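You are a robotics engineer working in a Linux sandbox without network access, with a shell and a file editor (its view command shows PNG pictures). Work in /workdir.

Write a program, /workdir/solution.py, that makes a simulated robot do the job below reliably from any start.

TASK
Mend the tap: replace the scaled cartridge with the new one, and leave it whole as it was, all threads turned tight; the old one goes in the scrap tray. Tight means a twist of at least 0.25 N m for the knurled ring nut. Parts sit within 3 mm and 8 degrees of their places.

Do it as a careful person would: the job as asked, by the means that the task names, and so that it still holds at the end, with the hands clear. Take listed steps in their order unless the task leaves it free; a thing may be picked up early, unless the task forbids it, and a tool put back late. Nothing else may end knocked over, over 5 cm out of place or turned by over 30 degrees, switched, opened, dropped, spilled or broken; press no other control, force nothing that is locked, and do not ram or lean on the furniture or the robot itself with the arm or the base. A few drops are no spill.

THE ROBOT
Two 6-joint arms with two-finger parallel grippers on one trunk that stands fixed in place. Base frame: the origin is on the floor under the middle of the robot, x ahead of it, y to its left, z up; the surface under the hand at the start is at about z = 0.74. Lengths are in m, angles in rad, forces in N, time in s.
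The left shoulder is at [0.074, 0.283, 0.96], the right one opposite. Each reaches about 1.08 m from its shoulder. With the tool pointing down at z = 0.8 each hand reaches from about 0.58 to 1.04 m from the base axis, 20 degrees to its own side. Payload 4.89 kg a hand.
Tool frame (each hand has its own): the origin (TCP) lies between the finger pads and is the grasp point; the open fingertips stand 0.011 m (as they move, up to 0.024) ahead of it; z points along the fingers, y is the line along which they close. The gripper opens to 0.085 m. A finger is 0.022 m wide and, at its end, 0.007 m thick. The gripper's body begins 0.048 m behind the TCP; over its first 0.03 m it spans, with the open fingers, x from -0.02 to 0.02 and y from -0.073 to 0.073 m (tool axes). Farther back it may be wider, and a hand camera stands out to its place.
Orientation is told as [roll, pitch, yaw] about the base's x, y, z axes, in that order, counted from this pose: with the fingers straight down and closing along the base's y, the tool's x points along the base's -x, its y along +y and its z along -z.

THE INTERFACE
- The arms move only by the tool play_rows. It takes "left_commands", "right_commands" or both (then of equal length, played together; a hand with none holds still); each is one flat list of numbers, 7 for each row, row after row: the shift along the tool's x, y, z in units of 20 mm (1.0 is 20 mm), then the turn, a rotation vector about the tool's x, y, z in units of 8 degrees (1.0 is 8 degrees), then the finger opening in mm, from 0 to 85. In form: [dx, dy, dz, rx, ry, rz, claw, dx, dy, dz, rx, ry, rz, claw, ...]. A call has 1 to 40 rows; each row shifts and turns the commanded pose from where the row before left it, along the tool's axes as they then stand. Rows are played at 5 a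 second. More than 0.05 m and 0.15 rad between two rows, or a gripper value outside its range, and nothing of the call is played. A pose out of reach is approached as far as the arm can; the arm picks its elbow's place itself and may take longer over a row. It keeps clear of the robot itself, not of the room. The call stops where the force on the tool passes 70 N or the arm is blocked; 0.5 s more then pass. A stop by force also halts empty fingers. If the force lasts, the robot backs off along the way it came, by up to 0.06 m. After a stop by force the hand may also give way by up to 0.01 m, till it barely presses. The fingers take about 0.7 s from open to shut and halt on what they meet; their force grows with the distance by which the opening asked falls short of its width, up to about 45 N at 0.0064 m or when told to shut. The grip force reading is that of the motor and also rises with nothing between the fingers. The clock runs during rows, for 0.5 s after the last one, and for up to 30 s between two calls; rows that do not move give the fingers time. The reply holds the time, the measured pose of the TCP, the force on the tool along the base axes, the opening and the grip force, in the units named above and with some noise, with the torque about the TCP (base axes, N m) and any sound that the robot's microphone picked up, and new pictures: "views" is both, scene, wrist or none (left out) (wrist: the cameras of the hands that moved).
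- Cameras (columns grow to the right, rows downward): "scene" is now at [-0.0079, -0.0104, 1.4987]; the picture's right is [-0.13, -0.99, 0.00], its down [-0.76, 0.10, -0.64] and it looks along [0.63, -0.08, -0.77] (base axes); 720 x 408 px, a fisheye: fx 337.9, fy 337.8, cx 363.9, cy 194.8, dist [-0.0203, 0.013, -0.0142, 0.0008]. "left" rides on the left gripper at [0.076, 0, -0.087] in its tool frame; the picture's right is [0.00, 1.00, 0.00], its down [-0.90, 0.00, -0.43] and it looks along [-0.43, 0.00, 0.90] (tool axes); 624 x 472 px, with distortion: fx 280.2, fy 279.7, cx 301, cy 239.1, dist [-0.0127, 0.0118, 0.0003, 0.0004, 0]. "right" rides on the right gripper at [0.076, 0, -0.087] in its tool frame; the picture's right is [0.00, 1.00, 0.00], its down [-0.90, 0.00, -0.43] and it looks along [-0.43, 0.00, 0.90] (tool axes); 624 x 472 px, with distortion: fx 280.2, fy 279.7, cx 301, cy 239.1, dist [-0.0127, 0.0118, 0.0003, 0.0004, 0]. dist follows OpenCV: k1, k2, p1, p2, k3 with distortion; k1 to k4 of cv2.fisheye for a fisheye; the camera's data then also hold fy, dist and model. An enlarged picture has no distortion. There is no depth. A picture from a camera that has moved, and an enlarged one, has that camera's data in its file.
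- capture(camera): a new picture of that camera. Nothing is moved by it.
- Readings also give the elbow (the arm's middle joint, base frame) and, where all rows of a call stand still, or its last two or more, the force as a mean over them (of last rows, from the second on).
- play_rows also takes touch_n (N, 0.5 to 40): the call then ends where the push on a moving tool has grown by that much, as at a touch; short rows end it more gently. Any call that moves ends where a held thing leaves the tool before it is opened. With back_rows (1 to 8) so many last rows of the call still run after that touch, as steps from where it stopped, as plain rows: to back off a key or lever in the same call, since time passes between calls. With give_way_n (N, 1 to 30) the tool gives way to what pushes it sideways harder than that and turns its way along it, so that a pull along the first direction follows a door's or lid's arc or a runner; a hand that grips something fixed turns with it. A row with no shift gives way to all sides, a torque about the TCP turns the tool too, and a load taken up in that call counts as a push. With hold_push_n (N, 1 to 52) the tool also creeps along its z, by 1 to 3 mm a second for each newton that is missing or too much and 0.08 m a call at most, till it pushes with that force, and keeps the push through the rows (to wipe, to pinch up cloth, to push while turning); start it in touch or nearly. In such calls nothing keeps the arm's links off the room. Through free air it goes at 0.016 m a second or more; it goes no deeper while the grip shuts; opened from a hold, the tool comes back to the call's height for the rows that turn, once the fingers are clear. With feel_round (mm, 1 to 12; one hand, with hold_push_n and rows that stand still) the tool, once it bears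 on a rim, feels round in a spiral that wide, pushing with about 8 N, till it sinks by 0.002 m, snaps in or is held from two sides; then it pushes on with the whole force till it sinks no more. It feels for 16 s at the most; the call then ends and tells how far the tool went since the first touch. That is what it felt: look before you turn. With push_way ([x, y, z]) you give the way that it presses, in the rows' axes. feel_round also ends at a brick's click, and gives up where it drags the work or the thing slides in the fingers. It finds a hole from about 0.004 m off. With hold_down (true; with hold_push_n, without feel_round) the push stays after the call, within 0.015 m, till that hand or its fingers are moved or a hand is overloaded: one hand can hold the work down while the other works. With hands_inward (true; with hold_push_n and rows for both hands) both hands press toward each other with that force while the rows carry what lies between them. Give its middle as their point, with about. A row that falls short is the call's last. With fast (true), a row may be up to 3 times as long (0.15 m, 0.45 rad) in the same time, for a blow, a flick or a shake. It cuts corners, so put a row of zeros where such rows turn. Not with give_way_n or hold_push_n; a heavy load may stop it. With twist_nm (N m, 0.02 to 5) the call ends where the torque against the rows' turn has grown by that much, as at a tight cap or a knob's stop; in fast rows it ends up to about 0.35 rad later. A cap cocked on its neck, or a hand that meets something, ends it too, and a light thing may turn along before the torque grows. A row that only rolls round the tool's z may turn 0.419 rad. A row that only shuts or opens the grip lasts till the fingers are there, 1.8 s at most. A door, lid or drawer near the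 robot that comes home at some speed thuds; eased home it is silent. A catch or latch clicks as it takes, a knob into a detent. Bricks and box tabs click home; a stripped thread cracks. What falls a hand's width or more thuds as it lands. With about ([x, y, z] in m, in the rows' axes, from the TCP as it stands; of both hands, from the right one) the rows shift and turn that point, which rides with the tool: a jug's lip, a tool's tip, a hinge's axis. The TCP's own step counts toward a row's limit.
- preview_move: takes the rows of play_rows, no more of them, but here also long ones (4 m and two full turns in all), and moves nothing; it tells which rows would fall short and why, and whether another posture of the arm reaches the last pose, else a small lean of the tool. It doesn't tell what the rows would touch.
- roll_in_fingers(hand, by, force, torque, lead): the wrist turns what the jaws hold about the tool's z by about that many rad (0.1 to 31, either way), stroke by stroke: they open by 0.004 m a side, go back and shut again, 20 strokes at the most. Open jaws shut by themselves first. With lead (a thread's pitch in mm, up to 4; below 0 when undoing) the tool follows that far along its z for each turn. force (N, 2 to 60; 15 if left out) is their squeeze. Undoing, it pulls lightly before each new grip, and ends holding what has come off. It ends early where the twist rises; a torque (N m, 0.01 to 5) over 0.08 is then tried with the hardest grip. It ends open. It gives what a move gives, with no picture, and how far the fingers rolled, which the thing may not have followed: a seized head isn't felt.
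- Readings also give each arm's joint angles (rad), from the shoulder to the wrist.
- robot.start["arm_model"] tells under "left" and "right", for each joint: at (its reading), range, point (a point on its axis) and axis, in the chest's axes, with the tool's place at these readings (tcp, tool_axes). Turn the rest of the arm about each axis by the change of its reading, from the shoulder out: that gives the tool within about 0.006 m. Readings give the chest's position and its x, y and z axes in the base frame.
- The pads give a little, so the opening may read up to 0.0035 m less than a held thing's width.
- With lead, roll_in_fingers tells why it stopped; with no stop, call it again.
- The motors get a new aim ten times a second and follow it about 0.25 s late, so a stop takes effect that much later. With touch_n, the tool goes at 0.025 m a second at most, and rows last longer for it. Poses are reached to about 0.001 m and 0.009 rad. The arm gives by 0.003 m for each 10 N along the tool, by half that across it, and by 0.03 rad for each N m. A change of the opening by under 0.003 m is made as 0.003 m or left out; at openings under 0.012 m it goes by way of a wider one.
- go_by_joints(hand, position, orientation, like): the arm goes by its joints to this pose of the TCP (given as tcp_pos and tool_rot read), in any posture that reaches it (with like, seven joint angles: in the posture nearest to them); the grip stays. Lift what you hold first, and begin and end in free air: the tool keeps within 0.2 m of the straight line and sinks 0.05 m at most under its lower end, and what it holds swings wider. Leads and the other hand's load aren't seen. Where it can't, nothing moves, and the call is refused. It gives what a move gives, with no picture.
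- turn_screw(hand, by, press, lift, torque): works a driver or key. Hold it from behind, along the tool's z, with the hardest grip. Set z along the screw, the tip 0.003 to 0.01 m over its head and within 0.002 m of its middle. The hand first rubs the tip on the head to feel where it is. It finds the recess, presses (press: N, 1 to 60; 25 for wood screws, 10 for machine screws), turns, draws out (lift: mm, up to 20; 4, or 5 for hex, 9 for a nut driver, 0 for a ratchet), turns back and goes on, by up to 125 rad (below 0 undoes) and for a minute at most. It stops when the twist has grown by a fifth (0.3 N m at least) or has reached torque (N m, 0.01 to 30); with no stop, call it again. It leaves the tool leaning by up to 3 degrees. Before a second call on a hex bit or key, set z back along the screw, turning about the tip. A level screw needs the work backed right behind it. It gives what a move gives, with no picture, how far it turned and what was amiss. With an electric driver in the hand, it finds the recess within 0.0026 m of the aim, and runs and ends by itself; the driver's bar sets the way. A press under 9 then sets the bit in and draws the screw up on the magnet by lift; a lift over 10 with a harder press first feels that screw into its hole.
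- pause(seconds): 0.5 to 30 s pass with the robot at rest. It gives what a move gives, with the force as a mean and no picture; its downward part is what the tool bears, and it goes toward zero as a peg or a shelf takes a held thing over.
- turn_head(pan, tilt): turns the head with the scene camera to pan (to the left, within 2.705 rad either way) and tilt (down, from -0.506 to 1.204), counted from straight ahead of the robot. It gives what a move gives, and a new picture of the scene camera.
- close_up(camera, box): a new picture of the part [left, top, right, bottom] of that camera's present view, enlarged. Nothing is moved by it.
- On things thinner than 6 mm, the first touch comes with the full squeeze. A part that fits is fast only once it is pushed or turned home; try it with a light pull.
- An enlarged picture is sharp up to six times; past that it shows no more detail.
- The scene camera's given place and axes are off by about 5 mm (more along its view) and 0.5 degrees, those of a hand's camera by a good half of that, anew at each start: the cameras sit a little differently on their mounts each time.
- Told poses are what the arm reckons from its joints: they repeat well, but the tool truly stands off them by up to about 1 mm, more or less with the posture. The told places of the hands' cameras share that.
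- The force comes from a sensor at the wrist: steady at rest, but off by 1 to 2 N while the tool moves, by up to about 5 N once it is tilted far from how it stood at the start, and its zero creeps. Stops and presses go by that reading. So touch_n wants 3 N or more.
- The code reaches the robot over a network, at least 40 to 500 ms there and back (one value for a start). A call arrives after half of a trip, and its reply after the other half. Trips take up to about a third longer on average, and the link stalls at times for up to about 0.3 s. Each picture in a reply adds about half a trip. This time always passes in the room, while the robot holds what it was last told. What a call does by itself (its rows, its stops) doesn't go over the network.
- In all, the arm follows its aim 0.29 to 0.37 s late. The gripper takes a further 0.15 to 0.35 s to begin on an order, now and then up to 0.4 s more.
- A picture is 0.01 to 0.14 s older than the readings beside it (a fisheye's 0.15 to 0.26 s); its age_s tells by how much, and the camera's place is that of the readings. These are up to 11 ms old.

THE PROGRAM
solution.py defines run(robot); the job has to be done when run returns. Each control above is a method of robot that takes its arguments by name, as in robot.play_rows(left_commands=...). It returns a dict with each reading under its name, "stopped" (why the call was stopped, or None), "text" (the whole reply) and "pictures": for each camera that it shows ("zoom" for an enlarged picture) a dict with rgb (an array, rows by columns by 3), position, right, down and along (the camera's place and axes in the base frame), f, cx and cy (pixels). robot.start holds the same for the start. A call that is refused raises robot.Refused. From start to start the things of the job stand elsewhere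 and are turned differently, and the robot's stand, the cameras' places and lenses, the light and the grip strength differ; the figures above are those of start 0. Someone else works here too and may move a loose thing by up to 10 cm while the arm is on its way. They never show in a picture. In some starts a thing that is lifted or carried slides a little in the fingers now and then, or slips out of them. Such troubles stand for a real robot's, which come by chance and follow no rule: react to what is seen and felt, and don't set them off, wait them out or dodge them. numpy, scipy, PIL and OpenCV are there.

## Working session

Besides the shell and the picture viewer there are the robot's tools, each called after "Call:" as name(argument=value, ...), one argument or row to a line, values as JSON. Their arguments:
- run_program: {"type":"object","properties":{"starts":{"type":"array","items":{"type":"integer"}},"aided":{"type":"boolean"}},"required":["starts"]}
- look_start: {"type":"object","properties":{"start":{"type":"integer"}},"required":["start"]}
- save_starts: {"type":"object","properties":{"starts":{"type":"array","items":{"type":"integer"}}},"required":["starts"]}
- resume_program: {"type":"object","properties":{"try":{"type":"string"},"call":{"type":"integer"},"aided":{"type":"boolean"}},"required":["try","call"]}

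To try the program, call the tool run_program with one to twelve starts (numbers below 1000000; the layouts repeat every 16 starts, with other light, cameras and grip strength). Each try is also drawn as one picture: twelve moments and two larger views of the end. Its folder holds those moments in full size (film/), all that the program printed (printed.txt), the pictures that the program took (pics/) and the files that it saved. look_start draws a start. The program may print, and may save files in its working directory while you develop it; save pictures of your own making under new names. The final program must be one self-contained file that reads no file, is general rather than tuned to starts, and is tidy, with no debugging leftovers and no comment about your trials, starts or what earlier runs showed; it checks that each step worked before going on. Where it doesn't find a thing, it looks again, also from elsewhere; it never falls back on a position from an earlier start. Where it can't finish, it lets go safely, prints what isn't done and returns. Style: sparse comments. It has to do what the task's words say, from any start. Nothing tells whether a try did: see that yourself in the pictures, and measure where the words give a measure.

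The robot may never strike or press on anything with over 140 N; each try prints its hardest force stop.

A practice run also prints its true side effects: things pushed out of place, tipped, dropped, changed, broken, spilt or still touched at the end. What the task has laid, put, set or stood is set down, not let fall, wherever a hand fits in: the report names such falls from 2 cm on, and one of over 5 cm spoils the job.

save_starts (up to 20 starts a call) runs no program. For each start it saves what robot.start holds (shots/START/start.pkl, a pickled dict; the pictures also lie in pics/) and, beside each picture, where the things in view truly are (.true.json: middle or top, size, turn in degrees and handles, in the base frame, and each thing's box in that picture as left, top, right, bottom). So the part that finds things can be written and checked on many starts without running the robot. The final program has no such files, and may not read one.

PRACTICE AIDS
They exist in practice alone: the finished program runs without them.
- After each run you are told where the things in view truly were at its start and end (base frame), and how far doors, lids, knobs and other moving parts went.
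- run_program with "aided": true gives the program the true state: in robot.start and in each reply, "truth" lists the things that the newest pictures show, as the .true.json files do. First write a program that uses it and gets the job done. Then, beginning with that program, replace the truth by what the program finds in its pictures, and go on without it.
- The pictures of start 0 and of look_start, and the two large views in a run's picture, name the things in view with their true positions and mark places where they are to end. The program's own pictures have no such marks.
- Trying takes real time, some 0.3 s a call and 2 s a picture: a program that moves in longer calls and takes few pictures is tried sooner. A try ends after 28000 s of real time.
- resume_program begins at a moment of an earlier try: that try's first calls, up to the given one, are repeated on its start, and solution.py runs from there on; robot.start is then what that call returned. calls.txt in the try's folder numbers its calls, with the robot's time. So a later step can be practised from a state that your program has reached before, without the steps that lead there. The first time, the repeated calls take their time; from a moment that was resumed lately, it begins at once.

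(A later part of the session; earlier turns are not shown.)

```bash
cd /workdir; ls; ls dev dev/src; wc -l dev/src/*; cat dev/build.sh; cat dev/src/5_job.py
```

```text
dev
pics
runs
shots
solution.py
start0
tmp
dev:
aided1.py
build.sh
e10.py
e11.py
e12.py
g1.py
g2.py
g3.py
g4.py
g5.py
g6.py
g7.py
g8.py
h1.py
h2.py
harness.py
k0.py
k1.py
k2.py
k3.py
k4.py
k5.py
lay.py
lg.sh
lib0.py
m0.py
mock.py
mont.py
pr.sh
src
state.py
sub.py
sum.sh
tools.py
v0.py
vis.py

dev/src:
1_geometry.py
2_vision.py
3_arm.py
4_bench.py
5_job.py
  195 dev/src/1_geometry.py
  150 dev/src/2_vision.py
  162 dev/src/3_arm.py
  379 dev/src/4_bench.py
  467 dev/src/5_job.py
 1353 total
#!/bin/bash
# build.sh [hook file]: program + logging harness;  build.sh final: the program alone
cd /workdir
if [ "$1" = final ]; then cat dev/src/[1-9]*.py > solution.py; else cat dev/src/[1-9]*.py $1 dev/harness.py > solution.py; fi
python -c "import solution"


# The repair

THREAD = 0.002 / (2 * np.pi)  # the nut's travel for each radian
ENGAGED = 0.0065  # the length of thread that it runs on
STROKE = 300 * DEG
HOLD = 17  # N, with which the other hand holds the tap down
TIGHT = 0.45  # N m, with a margin over the 0.25 that are asked


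class Repair(Bench):

    # Taking hold

    def grips(self, part):
        """Ways to take the part from above: the hand's pose, the width between the fingers and a cost."""
        pose, width = part.pose, part.width
        if part in self.stack:
            frames = [(pose.screwed(part.hold), 0)]
        elif abs(pose.tilt - 90 * DEG) > 45 * DEG:
            top = Pose(part.hold * UP) if pose.tilt < 90 * DEG else Pose((part.height - 0.025) * UP, turn(x=np.pi))
            turns = [a for a in fan(180, 30) if not part.keyed or abs(np.sin(a)) < 0.6]
            frames = [((pose * top).screwed(angle=a), 6 * abs(np.sin(a)) * part.keyed) for a in turns]
        else:
            middle = pose((0.013 if part is self.lever else 0.01) * UP) + 0.008 * UP
            yaw, width = (heading(pose.R[:, 0]), part.height) if part is self.lever else (heading(pose.R[:, 2]), width)
            frames = [(Pose(middle, turn(z=yaw + a)), 3 * a) for a in (0, np.pi)]
        leans = fan(0 if part in self.stack else 45, 15)
        return [(frame * Pose(0.005 * abs(lean) * UP, turn(y=lean)), width, cost + 25 * abs(lean))
                for frame, cost in frames for lean in leans]

    @staticmethod
    def delivers(arm, held, goals):
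        return held.tilt < 12 * DEG and (not goals or any(arm.links(goal * held.inv) is not None for goal in goals))

    def choose_grip(self, part, goals, arms):
        grips, options = self.grips(part), []
        for arm, spare in product(arms, (0.02, 0.008)):
            hands = [hand for hand, _, _ in grips]
            cramps = sum(self.cramp(self.gaps(arm, poses, grips[0][1] + spare, part, rolls=()))
                         for poses in (hands, [self.before(hand) for hand in hands]))
            for (hand, width, cost), cramp in zip(grips, cramps):
                cost += cramp + 8 * (spare < 0.02) + 12 * (not self.delivers(arm, hand.inv * part.pose, goals))
                cost += 0.5 * abs(arm.posture(hand)[2]) + 20 * norm((hand.p - arm.base)[:2])
                cost += sum(8 for bad in self.failed_grips
                            if norm(bad.p - hand.p) < 0.008 and abs(bad.R[:, 1] @ hand.R[:, 1]) > 0.98)
                options.append((cost, arm, hand, width, spare))
        cost, *choice = min(options, key=lambda option: option[0])
        if np.isinf(cost):
            raise Setback(f'no hand can get at the {part.name}')
        return choice

    @staticmethod
    def before(hand):
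        """Where the hand stands before it goes straight to this pose, and after it has left it."""
        return hand.screwed(np.clip(OVER_TAP - hand.p[2], 0.028, 0.067))

    def pick(self, part, goals):
        if part in self.stack:
            part.pose = self.seat(part)
        arm, hand, width, spare = self.choose_grip(part, goals, self.arms)
        arm.claw = width + spare
        self.locate(arm, part, hand.yaw)
        arm, hand, width, spare = self.choose_grip(part, goals, [arm])
        arm.claw = width + spare
        self.travel(arm, self.before(hand))
        if arm.glide(hand, 0.005, touch_n=6):
            self.failed_grips.append(hand)
            raise Setback(f'the fingers met something on their way to the {part.name}')
        fitted = self.on_tap(part)
        arm.grip(0 if fitted else width - 0.005)
        if abs(arm.opening - width) > 0.0036:
            raise Setback(f'the fingers missed the {part.name}')
        if fitted:
            self.hold_down(arm.mate)
            (self.unscrew if part is self.nut else self.pull_off)(arm, part)
        self.restack([p for p in self.stack if p is not part])
        arm.load, arm.held = part, hand.inv * part.pose
        arm.claw = width - 0.005
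        self.let_up(arm.mate)
        arm.glide(arm.aim + (self.before(hand).p[2] - arm.aim.p[2]) * UP, 0.012)
        return arm

    def hold_down(self, helper):
        """Presses the tap's base onto the table with shut fingers."""
        helper.claw = 0.0
        tips = [self.tap.pose.screwed(0.03, a) * Pose([-0.05, 0, 0], turn(y=-lean * DEG))
                for a in fan(180, 15) for lean in (35, 45)]
        poses = [tip.screwed(fingertip(0) + 0.005, roll) for tip in tips for roll in fan(90, 45)]
        cramps = sum(self.cramp(self.gaps(helper, [pose.screwed(back) for pose in poses], rolls=fan(180, 30)))
                     for back in (0, 0.06))
        if np.isinf(cramps.min()):
            raise Setback('the other hand cannot get at the tap')
        pose = poses[cramps.argmin()]
        self.travel(helper, pose.screwed(0.06))
        if not (helper.glide(pose, 0.005, touch_n=6) or helper.glide(pose + -0.016 * UP, 0.003, touch_n=6)):
            raise Setback("the other hand did not meet the tap's base")
        helper.press(HOLD, TABLE)

    def let_up(self, helper):
        if helper.claw == 0:
            helper.glide(helper.aim + 0.015 * UP)
            helper.glide(helper.aim.screwed(0.06), 0.03)
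            self.withdraw(helper)

    def pull_off(self, arm, part):
        start = arm.aim
        arm.glide(start + 0.018 * UP, 0.0015)
        if arm.push < -7:
            arm.glide(start, 0.003)
            raise Setback(f'the {part.name} did not come off')
        if arm.opening < part.width - 0.005:
            raise Setback(f'the fingers slid off the {part.name}')

    def regrip(self, arm, roll, proud=0.0):
        """Takes the nut anew by its flats, with the wrist wound to about that roll; gives the idle push and twist."""
        arm.grip(self.nut.width + 0.014)
        arm.mate.press(HOLD, TABLE)
        rise = self.nut.pose.p[2] + proud + self.nut.hold - arm.pose.p[2]
        arm.roll(np.round((roll - arm.posture(arm.aim)[2]) / (30 * DEG)) * 30 * DEG, rise)
        idle = arm.push, arm.twist
        arm.grip(0)
        if abs(arm.opening - self.nut.width) > 0.0036:
            raise Setback('the fingers missed the ring nut')
        return idle

    def unscrew(self, arm, part):
        for strokes in range(8):
            idle, _ = self.regrip(arm, -STROKE / 2, min(strokes * STROKE * THREAD, ENGAGED))
            turned = arm.aim.screwed(THREAD * STROKE, STROKE)
            arm.roll(STROKE, THREAD * STROKE + 0.003)
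            if arm.push > idle - 3 and not arm.glide(turned + 0.012 * UP, 0.002, touch_n=5):
                return
            arm.glide(turned)
        raise Setback(f'the {part.name} did not come off')

    def check_load(self, arm):
        """Looks at how the part sits in the fingers now."""
        part = arm.load
        view = arm.look((arm.pose * arm.held)(part.shape.points), 0.012)
        guesses = [arm.aim * Pose(R=turn(y=lean)) * arm.held for lean in fan(24, 4)]
        spread = (0.005, 0.0005, 0.005, 0.005, 0.05, 0.05 if part is self.lever else 0.001)
        score, pose = search([view], part.shape, guesses, (0.014, 0, 0.018), MM, spread, arm.aim.R, keep=8)
        seen = Pose(arm.pose.p, arm.aim.R).inv * pose
        slid = arm.held.inv * seen
        if score > 0.22 and (norm(slid(part.middle) - part.middle) > 2.5 * MM or norm(slid.rotvec) > 3 * DEG):
            arm.held = seen

    def hand_over(self, giver):
        """Lets the other hand take a part by its top; gives the hand that has it afterwards."""
        taker, part = giver.mate, giver.load
        self.check_load(giver)
        top, width = ([0.055, 0, 0.032], 0.022) if part is self.lever else (max(part.hold, 0.031) * UP, part.width)
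        crossed = heading(giver.held.R[1]) * (part is not self.lever)
        options = []
        for spin, roll in product((0, np.pi), fan(180, 15)):
            grip = Pose(top, turn(z=crossed + spin))
            right = Pose([0.56, 0.02, 1.17], turn(z=45 * DEG) @ turn(y=-90 * DEG) @ turn(z=roll))
            give = right if giver.side < 0 else right * (giver.held * grip).inv
            take = give * giver.held * grip
            left = take if giver.side < 0 else give
            if min(self.gaps(giver, [give, give.screwed(0.07)], rolls=()).min(),
                   self.gaps(taker, [take, take.screwed(0.07)], rolls=()).min()) > 0.01:
                a, b = giver.spheres(give), taker.spheres(take, width + 0.012)
                if (cdist(b[:, :3], a[:, :3]) - a[:, 3] - b[:, 3:]).min() > -0.002:
                    cost = 10 * abs(left.R[0, 2] - left.R[1, 2]) - 10 * left.R[2, 2]
                    options.append((cost + abs(giver.posture(give)[2]) + abs(taker.posture(take)[2]), give, take, grip))
        if not options:
            return giver
        _, give, take, grip = min(options, key=lambda option: option[0])
        self.visit(giver, give)
        taker.claw = width + 0.012
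        self.travel(taker, take.screwed(0.07))
        self.check_load(giver)
        take = give * giver.held * grip
        taker.glide(take.screwed(0.07))
        if taker.glide(take, 0.005, touch_n=6):
            raise Setback('the hands met')
        taker.grip(width - 0.005)
        if abs(taker.opening - width) > 0.0036:
            raise Setback(f'the other hand missed the {part.name}')
        giver.load, taker.load, taker.held = None, part, grip.inv
        giver.grip(giver.opening + 0.012)
        giver.glide(give.screwed(0.07))
        taker.glide(take.screwed(0.07))
        self.withdraw(giver)
        return taker

    # Putting down

    def lower(self, arm, goal):
        """Lowers the held part toward a pose until it touches; gives how far above that pose it stands."""
        hand = goal * arm.held.inv
        arm.follow(arm.line(arm.aim, hand + (arm.aim.p[2] - hand.p[2]) * UP, 0.02))
        touched = arm.glide(hand + -0.012 * UP, 0.003, touch_n=4)
        if not touched:
            raise Setback(f'the {arm.load.name} met nothing to stand on')
        return arm.pose.p[2] - hand.p[2]

    def release(self, arm):
        part, arm.load = arm.load, None
        part.pose = arm.pose * arm.held
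        arm.grip(arm.opening + 0.016)
        arm.glide(self.before(arm.aim))

    def set_down(self, arm, goal):
        part = arm.load
        self.check_load(arm)
        if self.lower(arm, goal) > 0.007:
            raise Setback(f'something was in the way of the {part.name}')
        self.release(arm)
        part.pose = goal
        if not self.glance(arm, part):
            raise Setback(f'the {part.name} did not stay as it was put')

    def handy(self, arm):
        """For each place on the table, the share of its surroundings where this arm can take a thing from above."""
        places = GRID[2::5, 2::5]
        poses = [standing(p, TABLE + 0.04, heading(p - arm.base)) for p in places.reshape(-1, 3)]
        free = [links is not None and (not self.leaflet.pose or min(self.leaflet.distance(links[:, :3]) - links[:, 3]) > 0.025)
                for links in map(arm.links, poses)]
        free = np.kron(np.reshape(free, places.shape[:2]), np.ones((5, 5))) * (self.from_clutter > 0.06)
        return ndimage.gaussian_filter(free, 0.05 / CELL) * free

    def choose_place(self, arm, places, costs):
        """The pose, at one of the places, in which the held part is best set down; upright where the grip allows it."""
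        part, options = arm.load, []
        attitude = turn(z=self.tap.pose.yaw + arm.held.yaw * (not part.keyed)) if arm.held.tilt < 50 * DEG else part.pose.R
        for place, cost in zip(places, costs):
            goals = [part.resting(place, place[2], turn(z=a) @ attitude, part.middle) for a in fan(180, 30)]
            cramps = sum(self.cramp(self.gaps(arm, [goal * arm.held.inv + rise * UP for goal in goals]))
                         for rise in (0.004, 0.07))
            options += zip(cost + 0.1 * cramps + 0.03 * np.arange(len(goals)), goals)
        cost, goal = min(options, key=lambda option: option[0], default=(np.inf, None))
        if np.isinf(cost):
            raise Setback(f'there is no free place for the {part.name}')
        return goal

    def park(self, arm, takers=()):
        """Sets the held part down on a free place; takers: the arms of which one must get at it there."""
        self.withdraw(arm.mate)
        handy = np.minimum(self.handy(arm), np.max([self.handy(taker) for taker in takers or [arm]], 0))
        room = np.min([thing.distance(GRID + 0.004 * UP) for thing in self.obstacles()], 0)
        merit = 2 + handy + 8 * np.minimum(room, 0.08) - 1.5 * norm((GRID - arm.aim.p)[..., :2], axis=2)
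        places = peaks(merit * (handy > 0) * (room > 0.05), 0.1, 0.025, 25)
        goal = self.choose_place(arm, places, [-lookup(merit, place) for place in places])
        self.travel(arm, goal * arm.held.inv + 0.035 * UP)
        self.set_down(arm, goal)

    def take(self, part, goals):
        return next((arm for arm in self.arms if arm.load is part), None) or self.pick(part, goals)

    def fetch(self, part, goals=()):
        """Gets the part, by its top, into a hand that can bring it to one of the goals."""
        for _ in range(4):
            arm = self.take(part, goals)
            if self.delivers(arm, arm.held, goals) and norm(arm.held(part.middle)[:2]) < 0.012:
                return arm
            if arm.held.tilt > 50 * DEG:
                arm = self.hand_over(arm)
            self.park(arm, [a for a in self.arms if self.delivers(a, Pose(-part.hold * UP), goals)])
        raise Setback(f'the {part.name} could not be taken the right way up')

    # The steps

    def take_off(self, part):
        self.park(self.fetch(part))

    def scrapped(self, part):
        return part in self.obstacles() and all(abs(self.tray.pose.inv(part.pose(part.middle))) < [0.056, 0.046, 0.036])

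    def scrap(self, part):
        if self.scrapped(part):
            return
        spots = list(product((0, -0.018, 0.018, -0.036, 0.036), (0, -0.013, 0.013, -0.026, 0.026), [0.004]))
        places = self.tray.pose(spots)
        goals = [standing(place, TABLE + 0.074, a) for place in places for a in fan(180, 90)]
        arm = self.take(part, goals)
        if not self.delivers(arm, Pose(-part.hold * UP), goals):
            arm = self.fetch(part, goals)
        self.withdraw(arm.mate)
        goal = self.choose_place(arm, places, 5 * norm(spots, axis=1))
        self.travel(arm, goal * arm.held.inv + 0.07 * UP)
        if not self.glance(arm, self.tray, 0.25):
            raise Setback('the scrap tray is not where it was last seen')
        self.set_down(arm, goal)

    def proud(self, arm):
        """How far the held part stands above its seat."""
        return (arm.pose * arm.held).p[2] - self.seat(arm.load).p[2]

    def offer(self, arm, part):
        """Brings the held part over the tap and lowers it until it has started into its place."""
        rise = OVER_TAP - TABLE - part.seat - part.hold + 0.008
        spins = fan(0 if part.keyed else 180, 30)
        if part is self.nut:
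            spins += heading(arm.posture(self.seat(part))[0][0]) + STROKE / 2 + arm.held.yaw - self.tap.pose.yaw
        hands = [self.seat(part).screwed(rise, spin) * arm.held.inv for spin in spins]
        spin = spins[np.argmin(self.cramp(self.gaps(arm, hands, rolls=())) + abs(spins - spins[0]))]
        for attempt in range(3):
            self.visit(arm, self.seat(part).screwed(rise, spin) * arm.held.inv)
            seen = self.tap_seen_by is arm and not attempt and self.glance(arm, self.tap)
            if not seen or norm(seen.p - self.tap.pose.p) > 0.004:
                self.measure_tap(arm)
                self.travel(arm, self.seat(part).screwed(rise, spin) * arm.held.inv)
            self.check_load(arm)
            if arm.held.tilt > (4 if part is self.nut else 12) * DEG:
                break
            self.lower(arm, self.seat(part).screwed(angle=spin))
            if self.proud(arm) > 0.0125:
                arm.play([arm.aim] * 2, hold_push_n=12, feel_round=4)
            if self.proud(arm) < 0.0125:
                return
            arm.glide(arm.aim + (rise - self.proud(arm)) * UP)
        self.park(arm)
        raise Setback(f'the {part.name} did not go onto the tap')

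    def push_home(self, arm, part):
        """Pushes the held part down; a cartridge is turned to and fro until its lug finds the slot."""
        start, home = arm.aim, self.seat(part).p[2]
        for a in [*fan(10, 5), 0] if part is self.new else [0]:
            if arm.aim is not start:
                arm.glide(start.screwed(angle=a))
            arm.press(30 if part is self.new else 22, home - arm.held.p[2] - 0.002)
            high = self.proud(arm)
            arm.ease()
            if high < 0.005:
                break

    def screw_on(self, arm, part):
        self.hold_down(arm.mate)
        turned, arm.load, part.pose = 0.0, None, self.seat(part)
        for _ in range(9):
            before = arm.posture(arm.pose)[2]
            angle = -min(STROKE, before + 160 * DEG)
            arm.press(6, part.pose.p[2] - arm.held.p[2] - 0.004)
            stopped = arm.roll(angle, THREAD * angle, 0.25 if turned - angle < 5.5 * np.pi else 0.1, twist_nm=0.2)
            turned += before - arm.posture(arm.pose)[2]
            arm.ease()
            if stopped and self.tighten(arm):
                break
            self.regrip(arm, STROKE / 2, max(ENGAGED - turned * THREAD, 0))
        else:
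            raise Setback('the ring nut does not come tight')
        if turned < 5 * np.pi:
            raise Setback('the ring nut jammed on its thread')
        arm.load = part

    def tighten(self, arm):
        """Turns the nut on in small steps; tells whether the twist, taken over several readings, got high enough."""
        _, idle = self.regrip(arm, 0)
        twists = [0.0] * 6
        while np.mean(twists[-6:]) < TIGHT and len(twists) < 24:
            arm.roll(-1.5 * DEG)
            twists.append(arm.twist - idle)
        return np.mean(twists[-6:]) >= TIGHT

    def prove_seat(self, arm, part):
        """Presses on the part's top with the fingertips and checks that it is all the way down."""
        arm.claw = 0.0 if part.keyed else 0.03
        top = self.seat(part).p[2] + part.height + fingertip(arm.claw)
        hand = standing(self.tap.pose.p, top, arm.aim.yaw)
        arm.glide(hand + 0.012 * UP)
        arm.grip(arm.claw)
        arm.glide(hand + -0.006 * UP, 0.003, touch_n=4)
        for force in () if part is self.nut else (28, 42, 58):
            arm.press(force, top - 0.004)
            if arm.snapped or part is self.new and arm.pose.p[2] < top + MM:
                break
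        high = arm.pose.p[2] - top
        arm.glide(hand + max(0.006, OVER_TAP - top) * UP)
        arm.grip(0.07)
        part.pose = self.seat(part).screwed(max(high, 0))
        if abs(high) > 0.0027:
            raise Setback(f'the {part.name} is not seated')

    def fit(self, part):
        if part in self.stack:
            return
        goals = [self.seat(part).screwed(OVER_TAP - TABLE - part.seat - part.hold, a)
                 for a in fan(0 if part.keyed else 180, 90)]
        if not any(arm.load for arm in self.arms):
            arm = self.choose_grip(part, goals, self.arms)[0]
            if self.tap_seen_by is not arm and self.delivers(arm, Pose(-part.hold * UP), goals) and not self.on_tap(part):
                self.measure_tap(arm)
        arm = self.fetch(part, goals)
        arm.snapped = False
        self.offer(arm, part)
        (self.screw_on if part is self.nut else self.push_home)(arm, part)
        self.release(arm)
        self.let_up(arm.mate)
        self.prove_seat(arm, part)
        self.restack([*self.stack, part])
        self.measure_tap(arm)

    def back_out(self):
        """After a setback: frees the hands from whatever they touch, keeping hold only of a loose part."""
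        for arm in sorted(self.arms, key=lambda arm: -arm.opening):
            if norm(arm.aim.p - arm.rest.p) > 2 * MM:
                if not arm.load and arm.opening > 0.01:
                    arm.ease()
                    arm.grip(arm.opening + 0.012)
                arm.glide(self.before(arm.aim))

    def look_over(self, _):
        self.robot.turn_head(pan=0, tilt=0.8)
        for arm in self.arms:
            arm.follow(arm.line(arm.aim, arm.rest, 0.045))
            for a in (40, -40):
                if arm.calibrate():
                    break
                arm.glide(arm.rest.screwed(angle=a * DEG))
            if abs(wrap(arm.aim.yaw - arm.rest.yaw)) > DEG:
                arm.glide(arm.rest)
        self.survey()

    def persist(self, step, part):
        """Does a step; after a setback it takes stock and tries again."""
        for attempt in range(6):
            try:
                if attempt and part in self.parts:
                    self.back_out()
                    self.survey()
                    if part in self.obstacles():
                        self.seek(part)
                step(part)
                break
            except self.mishaps as setback:
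                print(f'Setback: {setback}')
        else:
            return False
        with suppress(*self.mishaps):
            if part in self.parts:
                self.keep_track(part)
        return True

    def let_go(self):
        with suppress(*self.mishaps):
            self.back_out()
        for arm in self.arms:
            with suppress(*self.mishaps):
                if arm.load:
                    self.park(arm)
            with suppress(*self.mishaps):
                if arm.load:
                    arm.glide(arm.aim + (TABLE - arm.aim.p[2]) * UP, 0.005, touch_n=4)
                    self.release(arm)
                self.withdraw(arm)

    def steps(self):
        return [(self.look_over, self.tap), *product([self.take_off], (self.lever, self.dome, self.nut)),
                (self.scrap, self.old), *product([self.fit], (self.new, self.nut, self.dome, self.lever))]

    def work(self):
        steps = self.steps()
        while steps and self.persist(*steps[0]):
            steps.pop(0)
        if not steps and not self.scrapped(self.old) and not self.persist(self.scrap, self.old):
            steps = [(self.scrap, self.old)]
        self.let_go()
        for step, part in steps:
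            print(f"Not done: {step.__name__.replace('_', ' ')} the {part.name}")


def run(robot):
    Repair(robot).work()
```

```bash
cd /workdir; cat dev/src/4_bench.py
```

```text
# The bench: what stands where, and how the arms get about

ON_TABLE = (0.01, 0.01, 0.0001, 0.005, 0.005, 0.1)
LOOSE = (0.005, 0.005, 0.005, 0.1, 0.1, 0.1)
WOOD, RED, BLUE = (0.25, 0.04, -0.29), (0.5, -0.23, -0.27), (-0.35, -0.05, 0.4)
OVER_TAP = TABLE + 0.203
CRUISE = TABLE + np.array([0.13, 0.205, 0.24, 0.32, 0.42])
CLUTTER = 0.13  # the height allowed for things of unknown shape


class Thing:
    def __init__(self, name, shape):
        self.name, self.shape, self.pose = name, shape, None

    def distance(self, P):
        return self.shape.distance(self.pose.inv(P))


class Part(Thing):
    """Measures in mm. seat: the height of its foot when fitted; hold: that of the TCP over its foot."""

    def __init__(self, name, shape, width, height, seat, hold):
        super().__init__(name, shape)
        self.width, self.height, self.seat, self.hold = np.multiply([width, height, seat, hold], MM)
        self.keyed = shape in (LEVER, CARTRIDGE)
        self.middle = min(self.height / 2, 0.025) * UP

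    def resting(self, place, level, R, middle):
        """Its pose when it lies that way round on a level, with this middle over the place."""
        return Pose([*(place - R @ middle)[:2], level - (self.shape.edges[:, :3] @ R[2]).min()], R)

    def attitudes(self):
        """The ways round in which it can come to rest."""
        if self.shape is LEVER:
            sides = [turn(y=9.5 * DEG) @ turn(x=a * DEG) for a in (-90, 90)]
            return [turn(z=a) @ R for R in (np.eye(3), turn(y=183 * DEG), *sides) for a in fan(180, 8)]
        if self.shape is CARTRIDGE:
            sides = [turn(y=90 * DEG) @ turn(z=a * DEG) for a in (150, 180, 210)]
            return [turn(z=a) @ R for R in (np.eye(3), *sides) for a in fan(180, 10)]
        return [np.eye(3), turn(y=np.pi)] + [turn(z=a) @ turn(y=90 * DEG) for a in fan(180, 10)]


class Bench:
    def __init__(self, robot):
        self.robot, self.mishaps = robot, (Setback, robot.Refused)
        self.arms = left, right = Arm(robot, 'left'), Arm(robot, 'right')
        left.mate, right.mate = right, left
        self.tap, self.tray = Thing('tap', TAP), Thing('scrap tray', TRAY)
        self.dish, self.leaflet = Thing('dish', DISH), Thing('leaflet', LEAFLET)
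        self.lever = Part('lever', LEVER, 47.5, 26.5, 150, 23.2)
        self.dome = Part('dome', DOME, 55, 36.8, 112, 25.3)
        self.nut = Part('ring nut', NUT, 48.3, 25.4, 114.5, 24.5)
        self.old = Part('old cartridge', CARTRIDGE, 35, 64, 100, 51)
        self.new = Part('new cartridge', CARTRIDGE, 35, 64, 100, 51)
        self.parts = [self.lever, self.dome, self.nut, self.old, self.new]
        self.restack([self.old, self.nut, self.dome, self.lever])
        self.history, self.close_views, self.failed_grips, self.tap_seen_by = [], [], [], None
        self.from_clutter = np.zeros(GRID.shape[:2])

    def restack(self, parts):
        self.stack, self.tap.shape = parts, TAP
        for part in parts:
            self.tap.shape = self.tap.shape.topped(part.shape, part.seat)

    def seat(self, part):
        return self.tap.pose.screwed(part.seat)

    def on_tap(self, part):
        return norm((part.pose.p - self.tap.pose.p)[:2]) < 0.025

    def level(self, place):
        """The height of what a loose part rests on at that place."""
        floors = (self.tap, 0.025), (self.dish, 0.004), (self.tray, 0.004)
        return TABLE + max(height * (thing.distance([[*place[:2], TABLE]])[0] < MM) for thing, height in floors)

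    def obstacles(self, but=None):
        away = [but, *self.stack, *[arm.load for arm in self.arms]]
        return [t for t in (self.tap, self.tray, self.dish, self.leaflet, *self.parts) if t.pose and t not in away]

    # Getting about

    def gaps(self, arm, poses, opening=None, but=None, rolls=(0,)):
        """For each pose, how far each bit of the arm stays from everything else; -1 where it is out of reach.

        The other arm counts once for each of the rolls of its hand."""
        bodies = [arm.spheres(pose, opening) for pose in poses]
        reached = [body is not None for body in bodies]
        if not any(reached):
            return -np.ones((len(poses), 1))
        P, radius = np.split(np.array([body for body in bodies if body is not None]), [3], -1)
        distances = [thing.distance(P) for thing in self.obstacles(but)] + [P[..., 2] - TABLE]
        distances.append(np.hypot(lookup(self.from_clutter, P), np.maximum(P[..., 2] - TABLE - CLUTTER, 0)))
        for roll in rolls:
            other = arm.mate.spheres(arm.mate.aim.screwed(angle=roll))
            if other is not None:
                distances.append((cdist(P.reshape(-1, 3), other[:, :3]) - other[:, 3]).min(1).reshape(P.shape[:2]))
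        gaps = -np.ones((len(poses), P.shape[1]))
        gaps[reached] = np.min(distances, 0) - radius[..., 0]
        return gaps

    @staticmethod
    def cramp(gaps, least=0.0):
        """How tight a squeeze each pose is; infinite where it does not fit."""
        return np.where(gaps.min(1) > least, (np.maximum(1 - gaps / 0.04, 0) ** 3).sum(1), np.inf)

    def travel(self, arm, goal):
        step = 0.03 if arm.load else 0.045
        least = min(0.0, max(-0.02, self.gaps(arm, [arm.aim]).min() - MM))
        leave, arrive = ([[]] + [[pose + (z - pose.p[2]) * UP] for z in CRUISE if z > pose.p[2] + 0.01]
                         for pose in (arm.aim, goal))
        ways = []
        for first, last in product(leave, arrive):
            stops = [arm.aim, *first, *last, goal]
            rows, checked = ([pose for a, b in zip(stops, stops[1:]) for pose in arm.line(a, b, length)]
                             for length in (step, 0.015))
            if all(len(rows) < cost for cost, _ in ways):
                ways.append((len(rows) + 4 * self.cramp(self.gaps(arm, checked), least).sum(), rows))
        cost, rows = min(ways, key=lambda way: way[0])
        if np.isinf(cost):
            raise Setback(f'the {arm.name} arm finds no clear way')
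        arm.follow(rows)

    def withdraw(self, arm):
        if norm(arm.aim.p - arm.rest.p) > 2 * MM:
            self.travel(arm, arm.rest)
            if not arm.load:
                arm.grip(OPEN)

    def visit(self, arm, goal):
        self.withdraw(arm.mate)
        self.travel(arm, goal)

    # Looking the table over

    def overview(self):
        for arm in self.arms:
            self.withdraw(arm)
        scene = View(self.robot.close_up(camera='scene', box=[170, 70, 560, 330])['pictures']['zoom'])
        views = [scene] + [arm.look(arm.pose(FINGERS.points), 1.0) for arm in self.arms]
        self.history.append(views)
        return views

    @staticmethod
    def by_colour(views, shape, colour, size, height, turns, floor=TABLE):
        """The best fit of a shape at the patches of its colour, in whichever view shows it best."""
        likeness = sum(view.plan(np.exp(-(norm(view.tint - colour, axis=2) / (0.55 * norm(colour))) ** 2), height)
                       for view in views)
        likeness = ndimage.gaussian_filter(likeness, size / 4 / CELL) - ndimage.gaussian_filter(likeness, size / CELL)
        return best(search([view], shape, [standing(place, floor, a) for a in turns], (0.036, 0.036, 0), 0.003, ON_TABLE)
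                    for place in peaks(likeness * WORK_AREA, 0.4 * likeness[WORK_AREA].max(), 0.07, 3)
                    for view in views if view.shows(place))

    @staticmethod
    def by_hands(views, shape, guesses, extent=0.036):
        """The pose as the hands' cameras see it, which is truer than from the head; else the first guess."""
        score, pose = best(search([view], shape, guesses, (extent, extent, 0), 0.003, ON_TABLE) for view in views[1:])
        pose = pose if score > 0.25 else guesses[0]
        return standing(pose.p, pose.p[2], pose.yaw)

    def find(self, thing, *signs):
        views = self.history[-1]
        score, pose = self.by_colour(views, thing.shape, *signs)
        for arm in self.arms:
            if score < 0.25:
                self.visit(arm, standing((0.6, 0.15 * arm.side), 1.25, 0))
                score, pose = self.by_colour([arm.look(arm.pose(FINGERS.points), 1.0)], thing.shape, *signs)
        if score < 0.25:
            raise Setback(f'the {thing.name} is nowhere to be seen')
        thing.pose = self.by_hands(views, thing.shape, [pose])

    def unmoved(self, thing):
        if not thing.pose:
            return False
        score, pose = best(search([view], thing.shape, [thing.pose], (0.018, 0.018, 0), 0.003, ON_TABLE)
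                           for view in self.history[-1][1:])
        return score > 0.25 and norm(pose.p - thing.pose.p) < 0.008 and abs(wrap(pose.yaw - thing.pose.yaw)) < 3 * DEG

    def survey(self):
        views = self.overview()
        if not self.unmoved(self.tap):
            self.tap_seen_by = None
            self.find(self.tap, WOOD, 0.15, 0.025, fan(180, 8))
        if not self.unmoved(self.tray):
            self.find(self.tray, RED, 0.13, 0.015, fan(90, 9))
        if not self.new.pose:
            self.find(self.new, BLUE, 0.035, 0.03, fan(180, 90), TABLE + 0.004)
        if not self.unmoved(self.dish):
            guesses = [standing((self.dish.pose or self.new.pose).p, TABLE, a) for a in fan(45, 9)]
            self.dish.pose = self.by_hands(views, DISH, guesses, 0.11 if self.dish.pose else 0.036)
        if not self.unmoved(self.leaflet):
            guesses = [standing((0.5, y), TABLE, a) for y in (-0.3, 0, 0.3) for a in fan(48, 4)]
            score, pose = search(views[:1], LEAFLET, guesses, (0.25, 0.15, 0), 0.008, ON_TABLE, keep=8)
            self.leaflet.pose = self.by_hands(views, LEAFLET, [pose]) if score > 0.35 else None
        self.chart(views)

    def chart(self, views):
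        """Maps the bare table, and how far each place is from clutter or the table's edge."""
        bare = np.zeros(GRID.shape[:2], bool)
        for view in views:
            plain = (norm(view.tint, axis=2) < 0.1) & (view.edge_distance(view.strength > 0.7) > 2)
            bare |= view.plan(plain & (view.rgb.mean(2) > 55)) > 0.9
        known = np.min([thing.distance(GRID + 0.004 * UP) for thing in self.obstacles()], 0)
        patches, _ = ndimage.label(ndimage.binary_opening(bare, iterations=3) | (known < 0.035))
        table = patches == lookup(patches, self.tap.pose.p)
        self.from_clutter = ndimage.distance_transform_edt(~ndimage.binary_opening(~table, iterations=2)) * CELL

    # Looking closely

    def viewpoint(self, arm, thing, target, z, yaws):
        """A free pose from which the hand's camera sees the target past the fingers."""
        toward = (arm.base - target) * [1, 1, 0] / norm((arm.base - target)[:2])
        ahead = Pose([0.04 if arm.load else 0, 0, 0])
        for back, rise in ((0, 0), (0.02, 0), (0, 0.05), (0.05, 0.02), (-0.04, 0.02), (0, 0.11), (0.1, 0.06),
                           (0.16, 0.11), (0, 0.2), (0.24, 0.2)):
            poses = [standing(target + back * toward, z + rise, yaw) * ahead for yaw in yaws]
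            for pose, gap in zip(poses, self.gaps(arm, poses).min(1)):
                eye = pose(CAMERA.p)
                x, y, depth = (target - eye) @ pose.R * [1, 1, -1]
                sight = np.linspace(eye, target + 0.03 * (eye - target) / norm(eye - target), 25)
                if (gap > 0.008 and -0.05 < x / depth < 0.85 and abs(y / depth) < 0.5
                        and all(t.distance(sight).min() > 0.005 for t in self.obstacles(thing))):
                    return pose
        return None

    def inspect(self, arm, thing, guesses, middle, z, yaw, extent, step, spread):
        """Finds a thing from two sides, the second time with the hand at the given yaw. middle: the point to aim at."""
        self.withdraw(arm.mate)
        views, score, pose = [], 0.0, guesses[0]
        for turns in ((150, -150, 120, -120, 90, -90, 60, -60), (0, 30, -30, 60, -60, 100, -100, 140, -140)):
            place = self.viewpoint(arm, thing, pose(middle), z, yaw + np.multiply(turns, DEG))
            if not place:
                continue
            self.travel(arm, place)
            views.append(arm.look(pose(thing.shape.points), 0.012 + extent[0] * (not views)))
            score, pose = search(views, thing.shape, guesses, extent, step, spread if views[1:] else ON_TABLE)
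            if score < 0.15:
                break
            guesses = [pose] + [guess + (pose(middle) - guess(middle)) for guess in guesses]
            extent, step = (0.003, 0.003, 0.003), 1.5 * MM
        self.close_views = views
        fits = [settle([view], thing.shape, pose, (MM, MM, 1e-5, 0.003, 0.003, 0.02), 0.7 * MM) for view in views]
        if not fits:
            return 0.0, pose
        return min(s for s, _ in fits), pose + (np.mean([p(middle) for _, p in fits], 0) - pose(middle))

    def measure_tap(self, arm):
        top = (self.stack[-1].seat + self.stack[-1].height / 2 if self.stack else 0.115) * UP
        guesses = [self.tap.pose.screwed(angle=a) for a in fan(4, 4)]
        score, pose = self.inspect(arm, self.tap, guesses, top, OVER_TAP, self.tap.pose.yaw,
                                   (0.02, 0.02, 0), 0.002, ON_TABLE)
        if score < 0.2:
            raise Setback('the tap is not as it was last seen')
        self.tap.pose, self.tap_seen_by = standing(pose(top), TABLE, pose.yaw), arm

    def locate(self, arm, part, yaw):
        if part in self.stack:
            self.measure_tap(arm)
            part.pose = self.seat(part)
            return
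        guesses = [part.pose.screwed(angle=a) for a in fan(42 * part.keyed, 7)]
        score, pose = self.inspect(arm, part, guesses, part.middle, self.over(part), yaw, (0.02, 0.02, 0), 0.002, LOOSE)
        if score < 0.2:
            raise Setback(f'the {part.name} is not where it was last seen')
        z = self.level(pose.p) if abs(pose.p[2] - self.level(pose.p)) < 0.0035 else pose.p[2]
        part.pose = pose if pose.tilt > 4 * DEG else standing(pose(part.middle), z, pose.yaw)
        if part is self.new and pose.tilt < 30 * DEG:
            self.find_lug(arm, part, yaw)

    def find_lug(self, arm, part, yaw):
        """Turns the pose of the new cartridge to where its white lug breaks the blue wall."""
        spots = [[turn(z=a * DEG) @ [r, 0, z] for z in (0.027, 0.029, 0.031, 0.033)]
                 for r, a in ((0.0195, -6), (0.0195, 6), (0.0175, -28), (0.0175, 28))]
        for a in (90, -90, 45, -135, None):
            contrasts = []
            for view, pose in product(self.close_views, [part.pose.screwed(angle=b) for b in fan(180, 2)]):
                if abs(heading(pose.inv(view.camera.p))) < 50 * DEG and view.shows(pose(spots)).all():
                    u, v = view.project(pose(spots)).astype(int).T
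                    blue = view.rgb[v, u, 2] > 1.5 * view.rgb[v, u, 0]
                    contrasts.append((blue[:, 2:].mean() - blue[:, :2].mean(), pose))
            contrast, pose = best(contrasts)
            if contrast > 0.7:
                _, pose = best(settle(self.close_views, CARTRIDGE, pose.screwed(angle=b), LOOSE) for b in fan(4, 4))
                part.pose = part.pose.screwed(angle=(part.pose.inv * pose).yaw)
                return
            place = a and self.viewpoint(arm, part, part.pose(part.middle), self.over(part), yaw + a * DEG + fan(30, 15))
            if place:
                self.travel(arm, place)
                self.close_views.append(arm.look(part.pose(part.shape.points), 0.012))
        raise Setback('the lug of the new cartridge does not show')

    def over(self, part):
        return min(part.pose(part.shape.points)[:, 2].max() + 0.055, OVER_TAP + 0.02)

    def glance(self, arm, thing, least=0.18):
        """The thing's pose from a single picture, or None unless it is about where it should be."""
        view = arm.look(thing.pose(thing.shape.points), 0.02)
        score, pose = search([view], thing.shape, [thing.pose], (0.012, 0.012, 0), 0.002, ON_TABLE)
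        return pose if score > least else None

    def change(self, earlier):
        """How much each place on the table differs between an earlier overview and the latest one."""
        plan = 0
        for before, now in zip(earlier, self.history[-1]):
            a, b = (np.log(cv2.GaussianBlur(view.rgb, (0, 0), 1.5) + np.float32(35)) for view in (before, now))
            b -= np.median(b - a, (0, 1))
            excess = np.max([cv2.erode(x, np.ones((3, 3))) - y for x, y in ((a, b), (b, a), (-a, -b), (-b, -a))], 0)
            plan += now.plan(excess.max(2) > 0.12, 0.015)
        return ndimage.gaussian_filter(plan, 0.015 / CELL)

    def likely_places(self, part):
        open_table = np.all([other.distance(GRID + 0.015 * UP) > 0.02 for other in self.obstacles(part)
                             if other in self.parts] + [norm(GRID[..., :2], axis=2) < 1.15], 0)
        places = [(0.15 * age, place) for age, earlier in enumerate(self.history[-2::-1])
                  for place in peaks(self.change(earlier) * open_table, 0.25, 0.06, 4)]
        places += [(0.15, part.pose.p), (0.2, self.tray.pose.p), (0.2, self.dish.pose.p)]
        places += [(0.2, self.tap.pose(turn(z=a) @ [0.07, 0, 0])) for a in fan(180, 60)]
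        places.insert(0, (0.25 * (not self.on_tap(part)), self.tap.pose.p))
        distinct = []
        for _, place in sorted(places, key=lambda entry: entry[0] + norm((entry[1] - part.pose.p)[:2])):
            if all(norm((place - other)[:2]) > 0.035 for other in [self.tap.pose.p, *distinct] if other is not place):
                distinct.append(place)
        return distinct

    def fit_near(self, views, part, place):
        """The best fit of a loose part near a place, whichever way round it lies; at the tap's own place, on top of it."""
        guesses = [part.resting(place, self.level(place), R, part.shape.points.mean(0)) for R in part.attitudes()]
        extent, spread = (0.042, 0.042, 0), LOOSE if views[1:] else ON_TABLE
        if place is self.tap.pose.p:
            guesses = [self.seat(part).screwed(0.015, a) for a in fan(180 * part.keyed, 10)]
            extent, spread = (0.009, 0.009, 0.021), LOOSE
        score, pose = search(views, part.shape, guesses, extent, 0.003, spread, keep=16)
        return best([(score, pose), search(views, part.shape, [pose], [0.0045] * 3, 1.5 * MM, LOOSE)])

    def look_for(self, part, place):
        """Looks at a place from three sides; gives the score and the pose of the part's best fit."""
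        perched = place is self.tap.pose.p
        height = part.seat + 0.025 if perched else self.level(place) - TABLE + 0.02
        z = max(TABLE + height + 0.08, OVER_TAP * perched)
        views, score, pose = [], 0.0, None
        for arm, a in product(sorted(self.arms, key=lambda arm: norm(arm.base - place)), fan(120, 120)):
            target = np.r_[place[:2], TABLE + height]
            if views and not a:
                break
            self.withdraw(arm.mate)
            spot = self.viewpoint(arm, part, target, z, heading(place - arm.base) + a + fan(60, 20))
            if spot:
                self.travel(arm, spot)
                views.append(arm.look([target], 0.055 + norm(np.ptp(part.shape.points, axis=0)) / 3))
                score, pose = self.fit_near(views, part, place)
                if score < 0.13:
                    break
                place = place if perched else pose(part.shape.points).mean(0)
        return score * (score > 0.13 and self.has_room(part, pose)), pose

    def has_room(self, part, pose):
        P, others = pose(part.shape.points), self.obstacles(part)[1:]
        twin = any(norm(p.pose(p.middle) - pose(part.middle)) < 0.025 for p in others if p in self.parts)
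        return not twin and np.min([P[:, 2] - TABLE] + [thing.distance(P) for thing in others]) > -0.006

    def seek(self, part):
        """Finds a part that has been moved or has fallen, whichever way round it lies."""
        fits = []
        for place in self.likely_places(part):
            fits.append(self.look_for(part, place))
            if best(fits)[0] > max(0.2, 0.3 - 0.02 * len(fits)):
                part.pose = best(fits)[1]
                self.chart(self.history[-1])
                return
        raise Setback(f'the {part.name} is lost')

    def keep_track(self, handled):
        """Looks the table over, and finds anew the loose parts that somebody else has moved."""
        self.survey()
        change = self.change(self.history[-2])
        for part in self.obstacles(handled):
            if part in self.parts and lookup(change, part.pose(part.middle)) > 1.4:
                self.seek(part)
```

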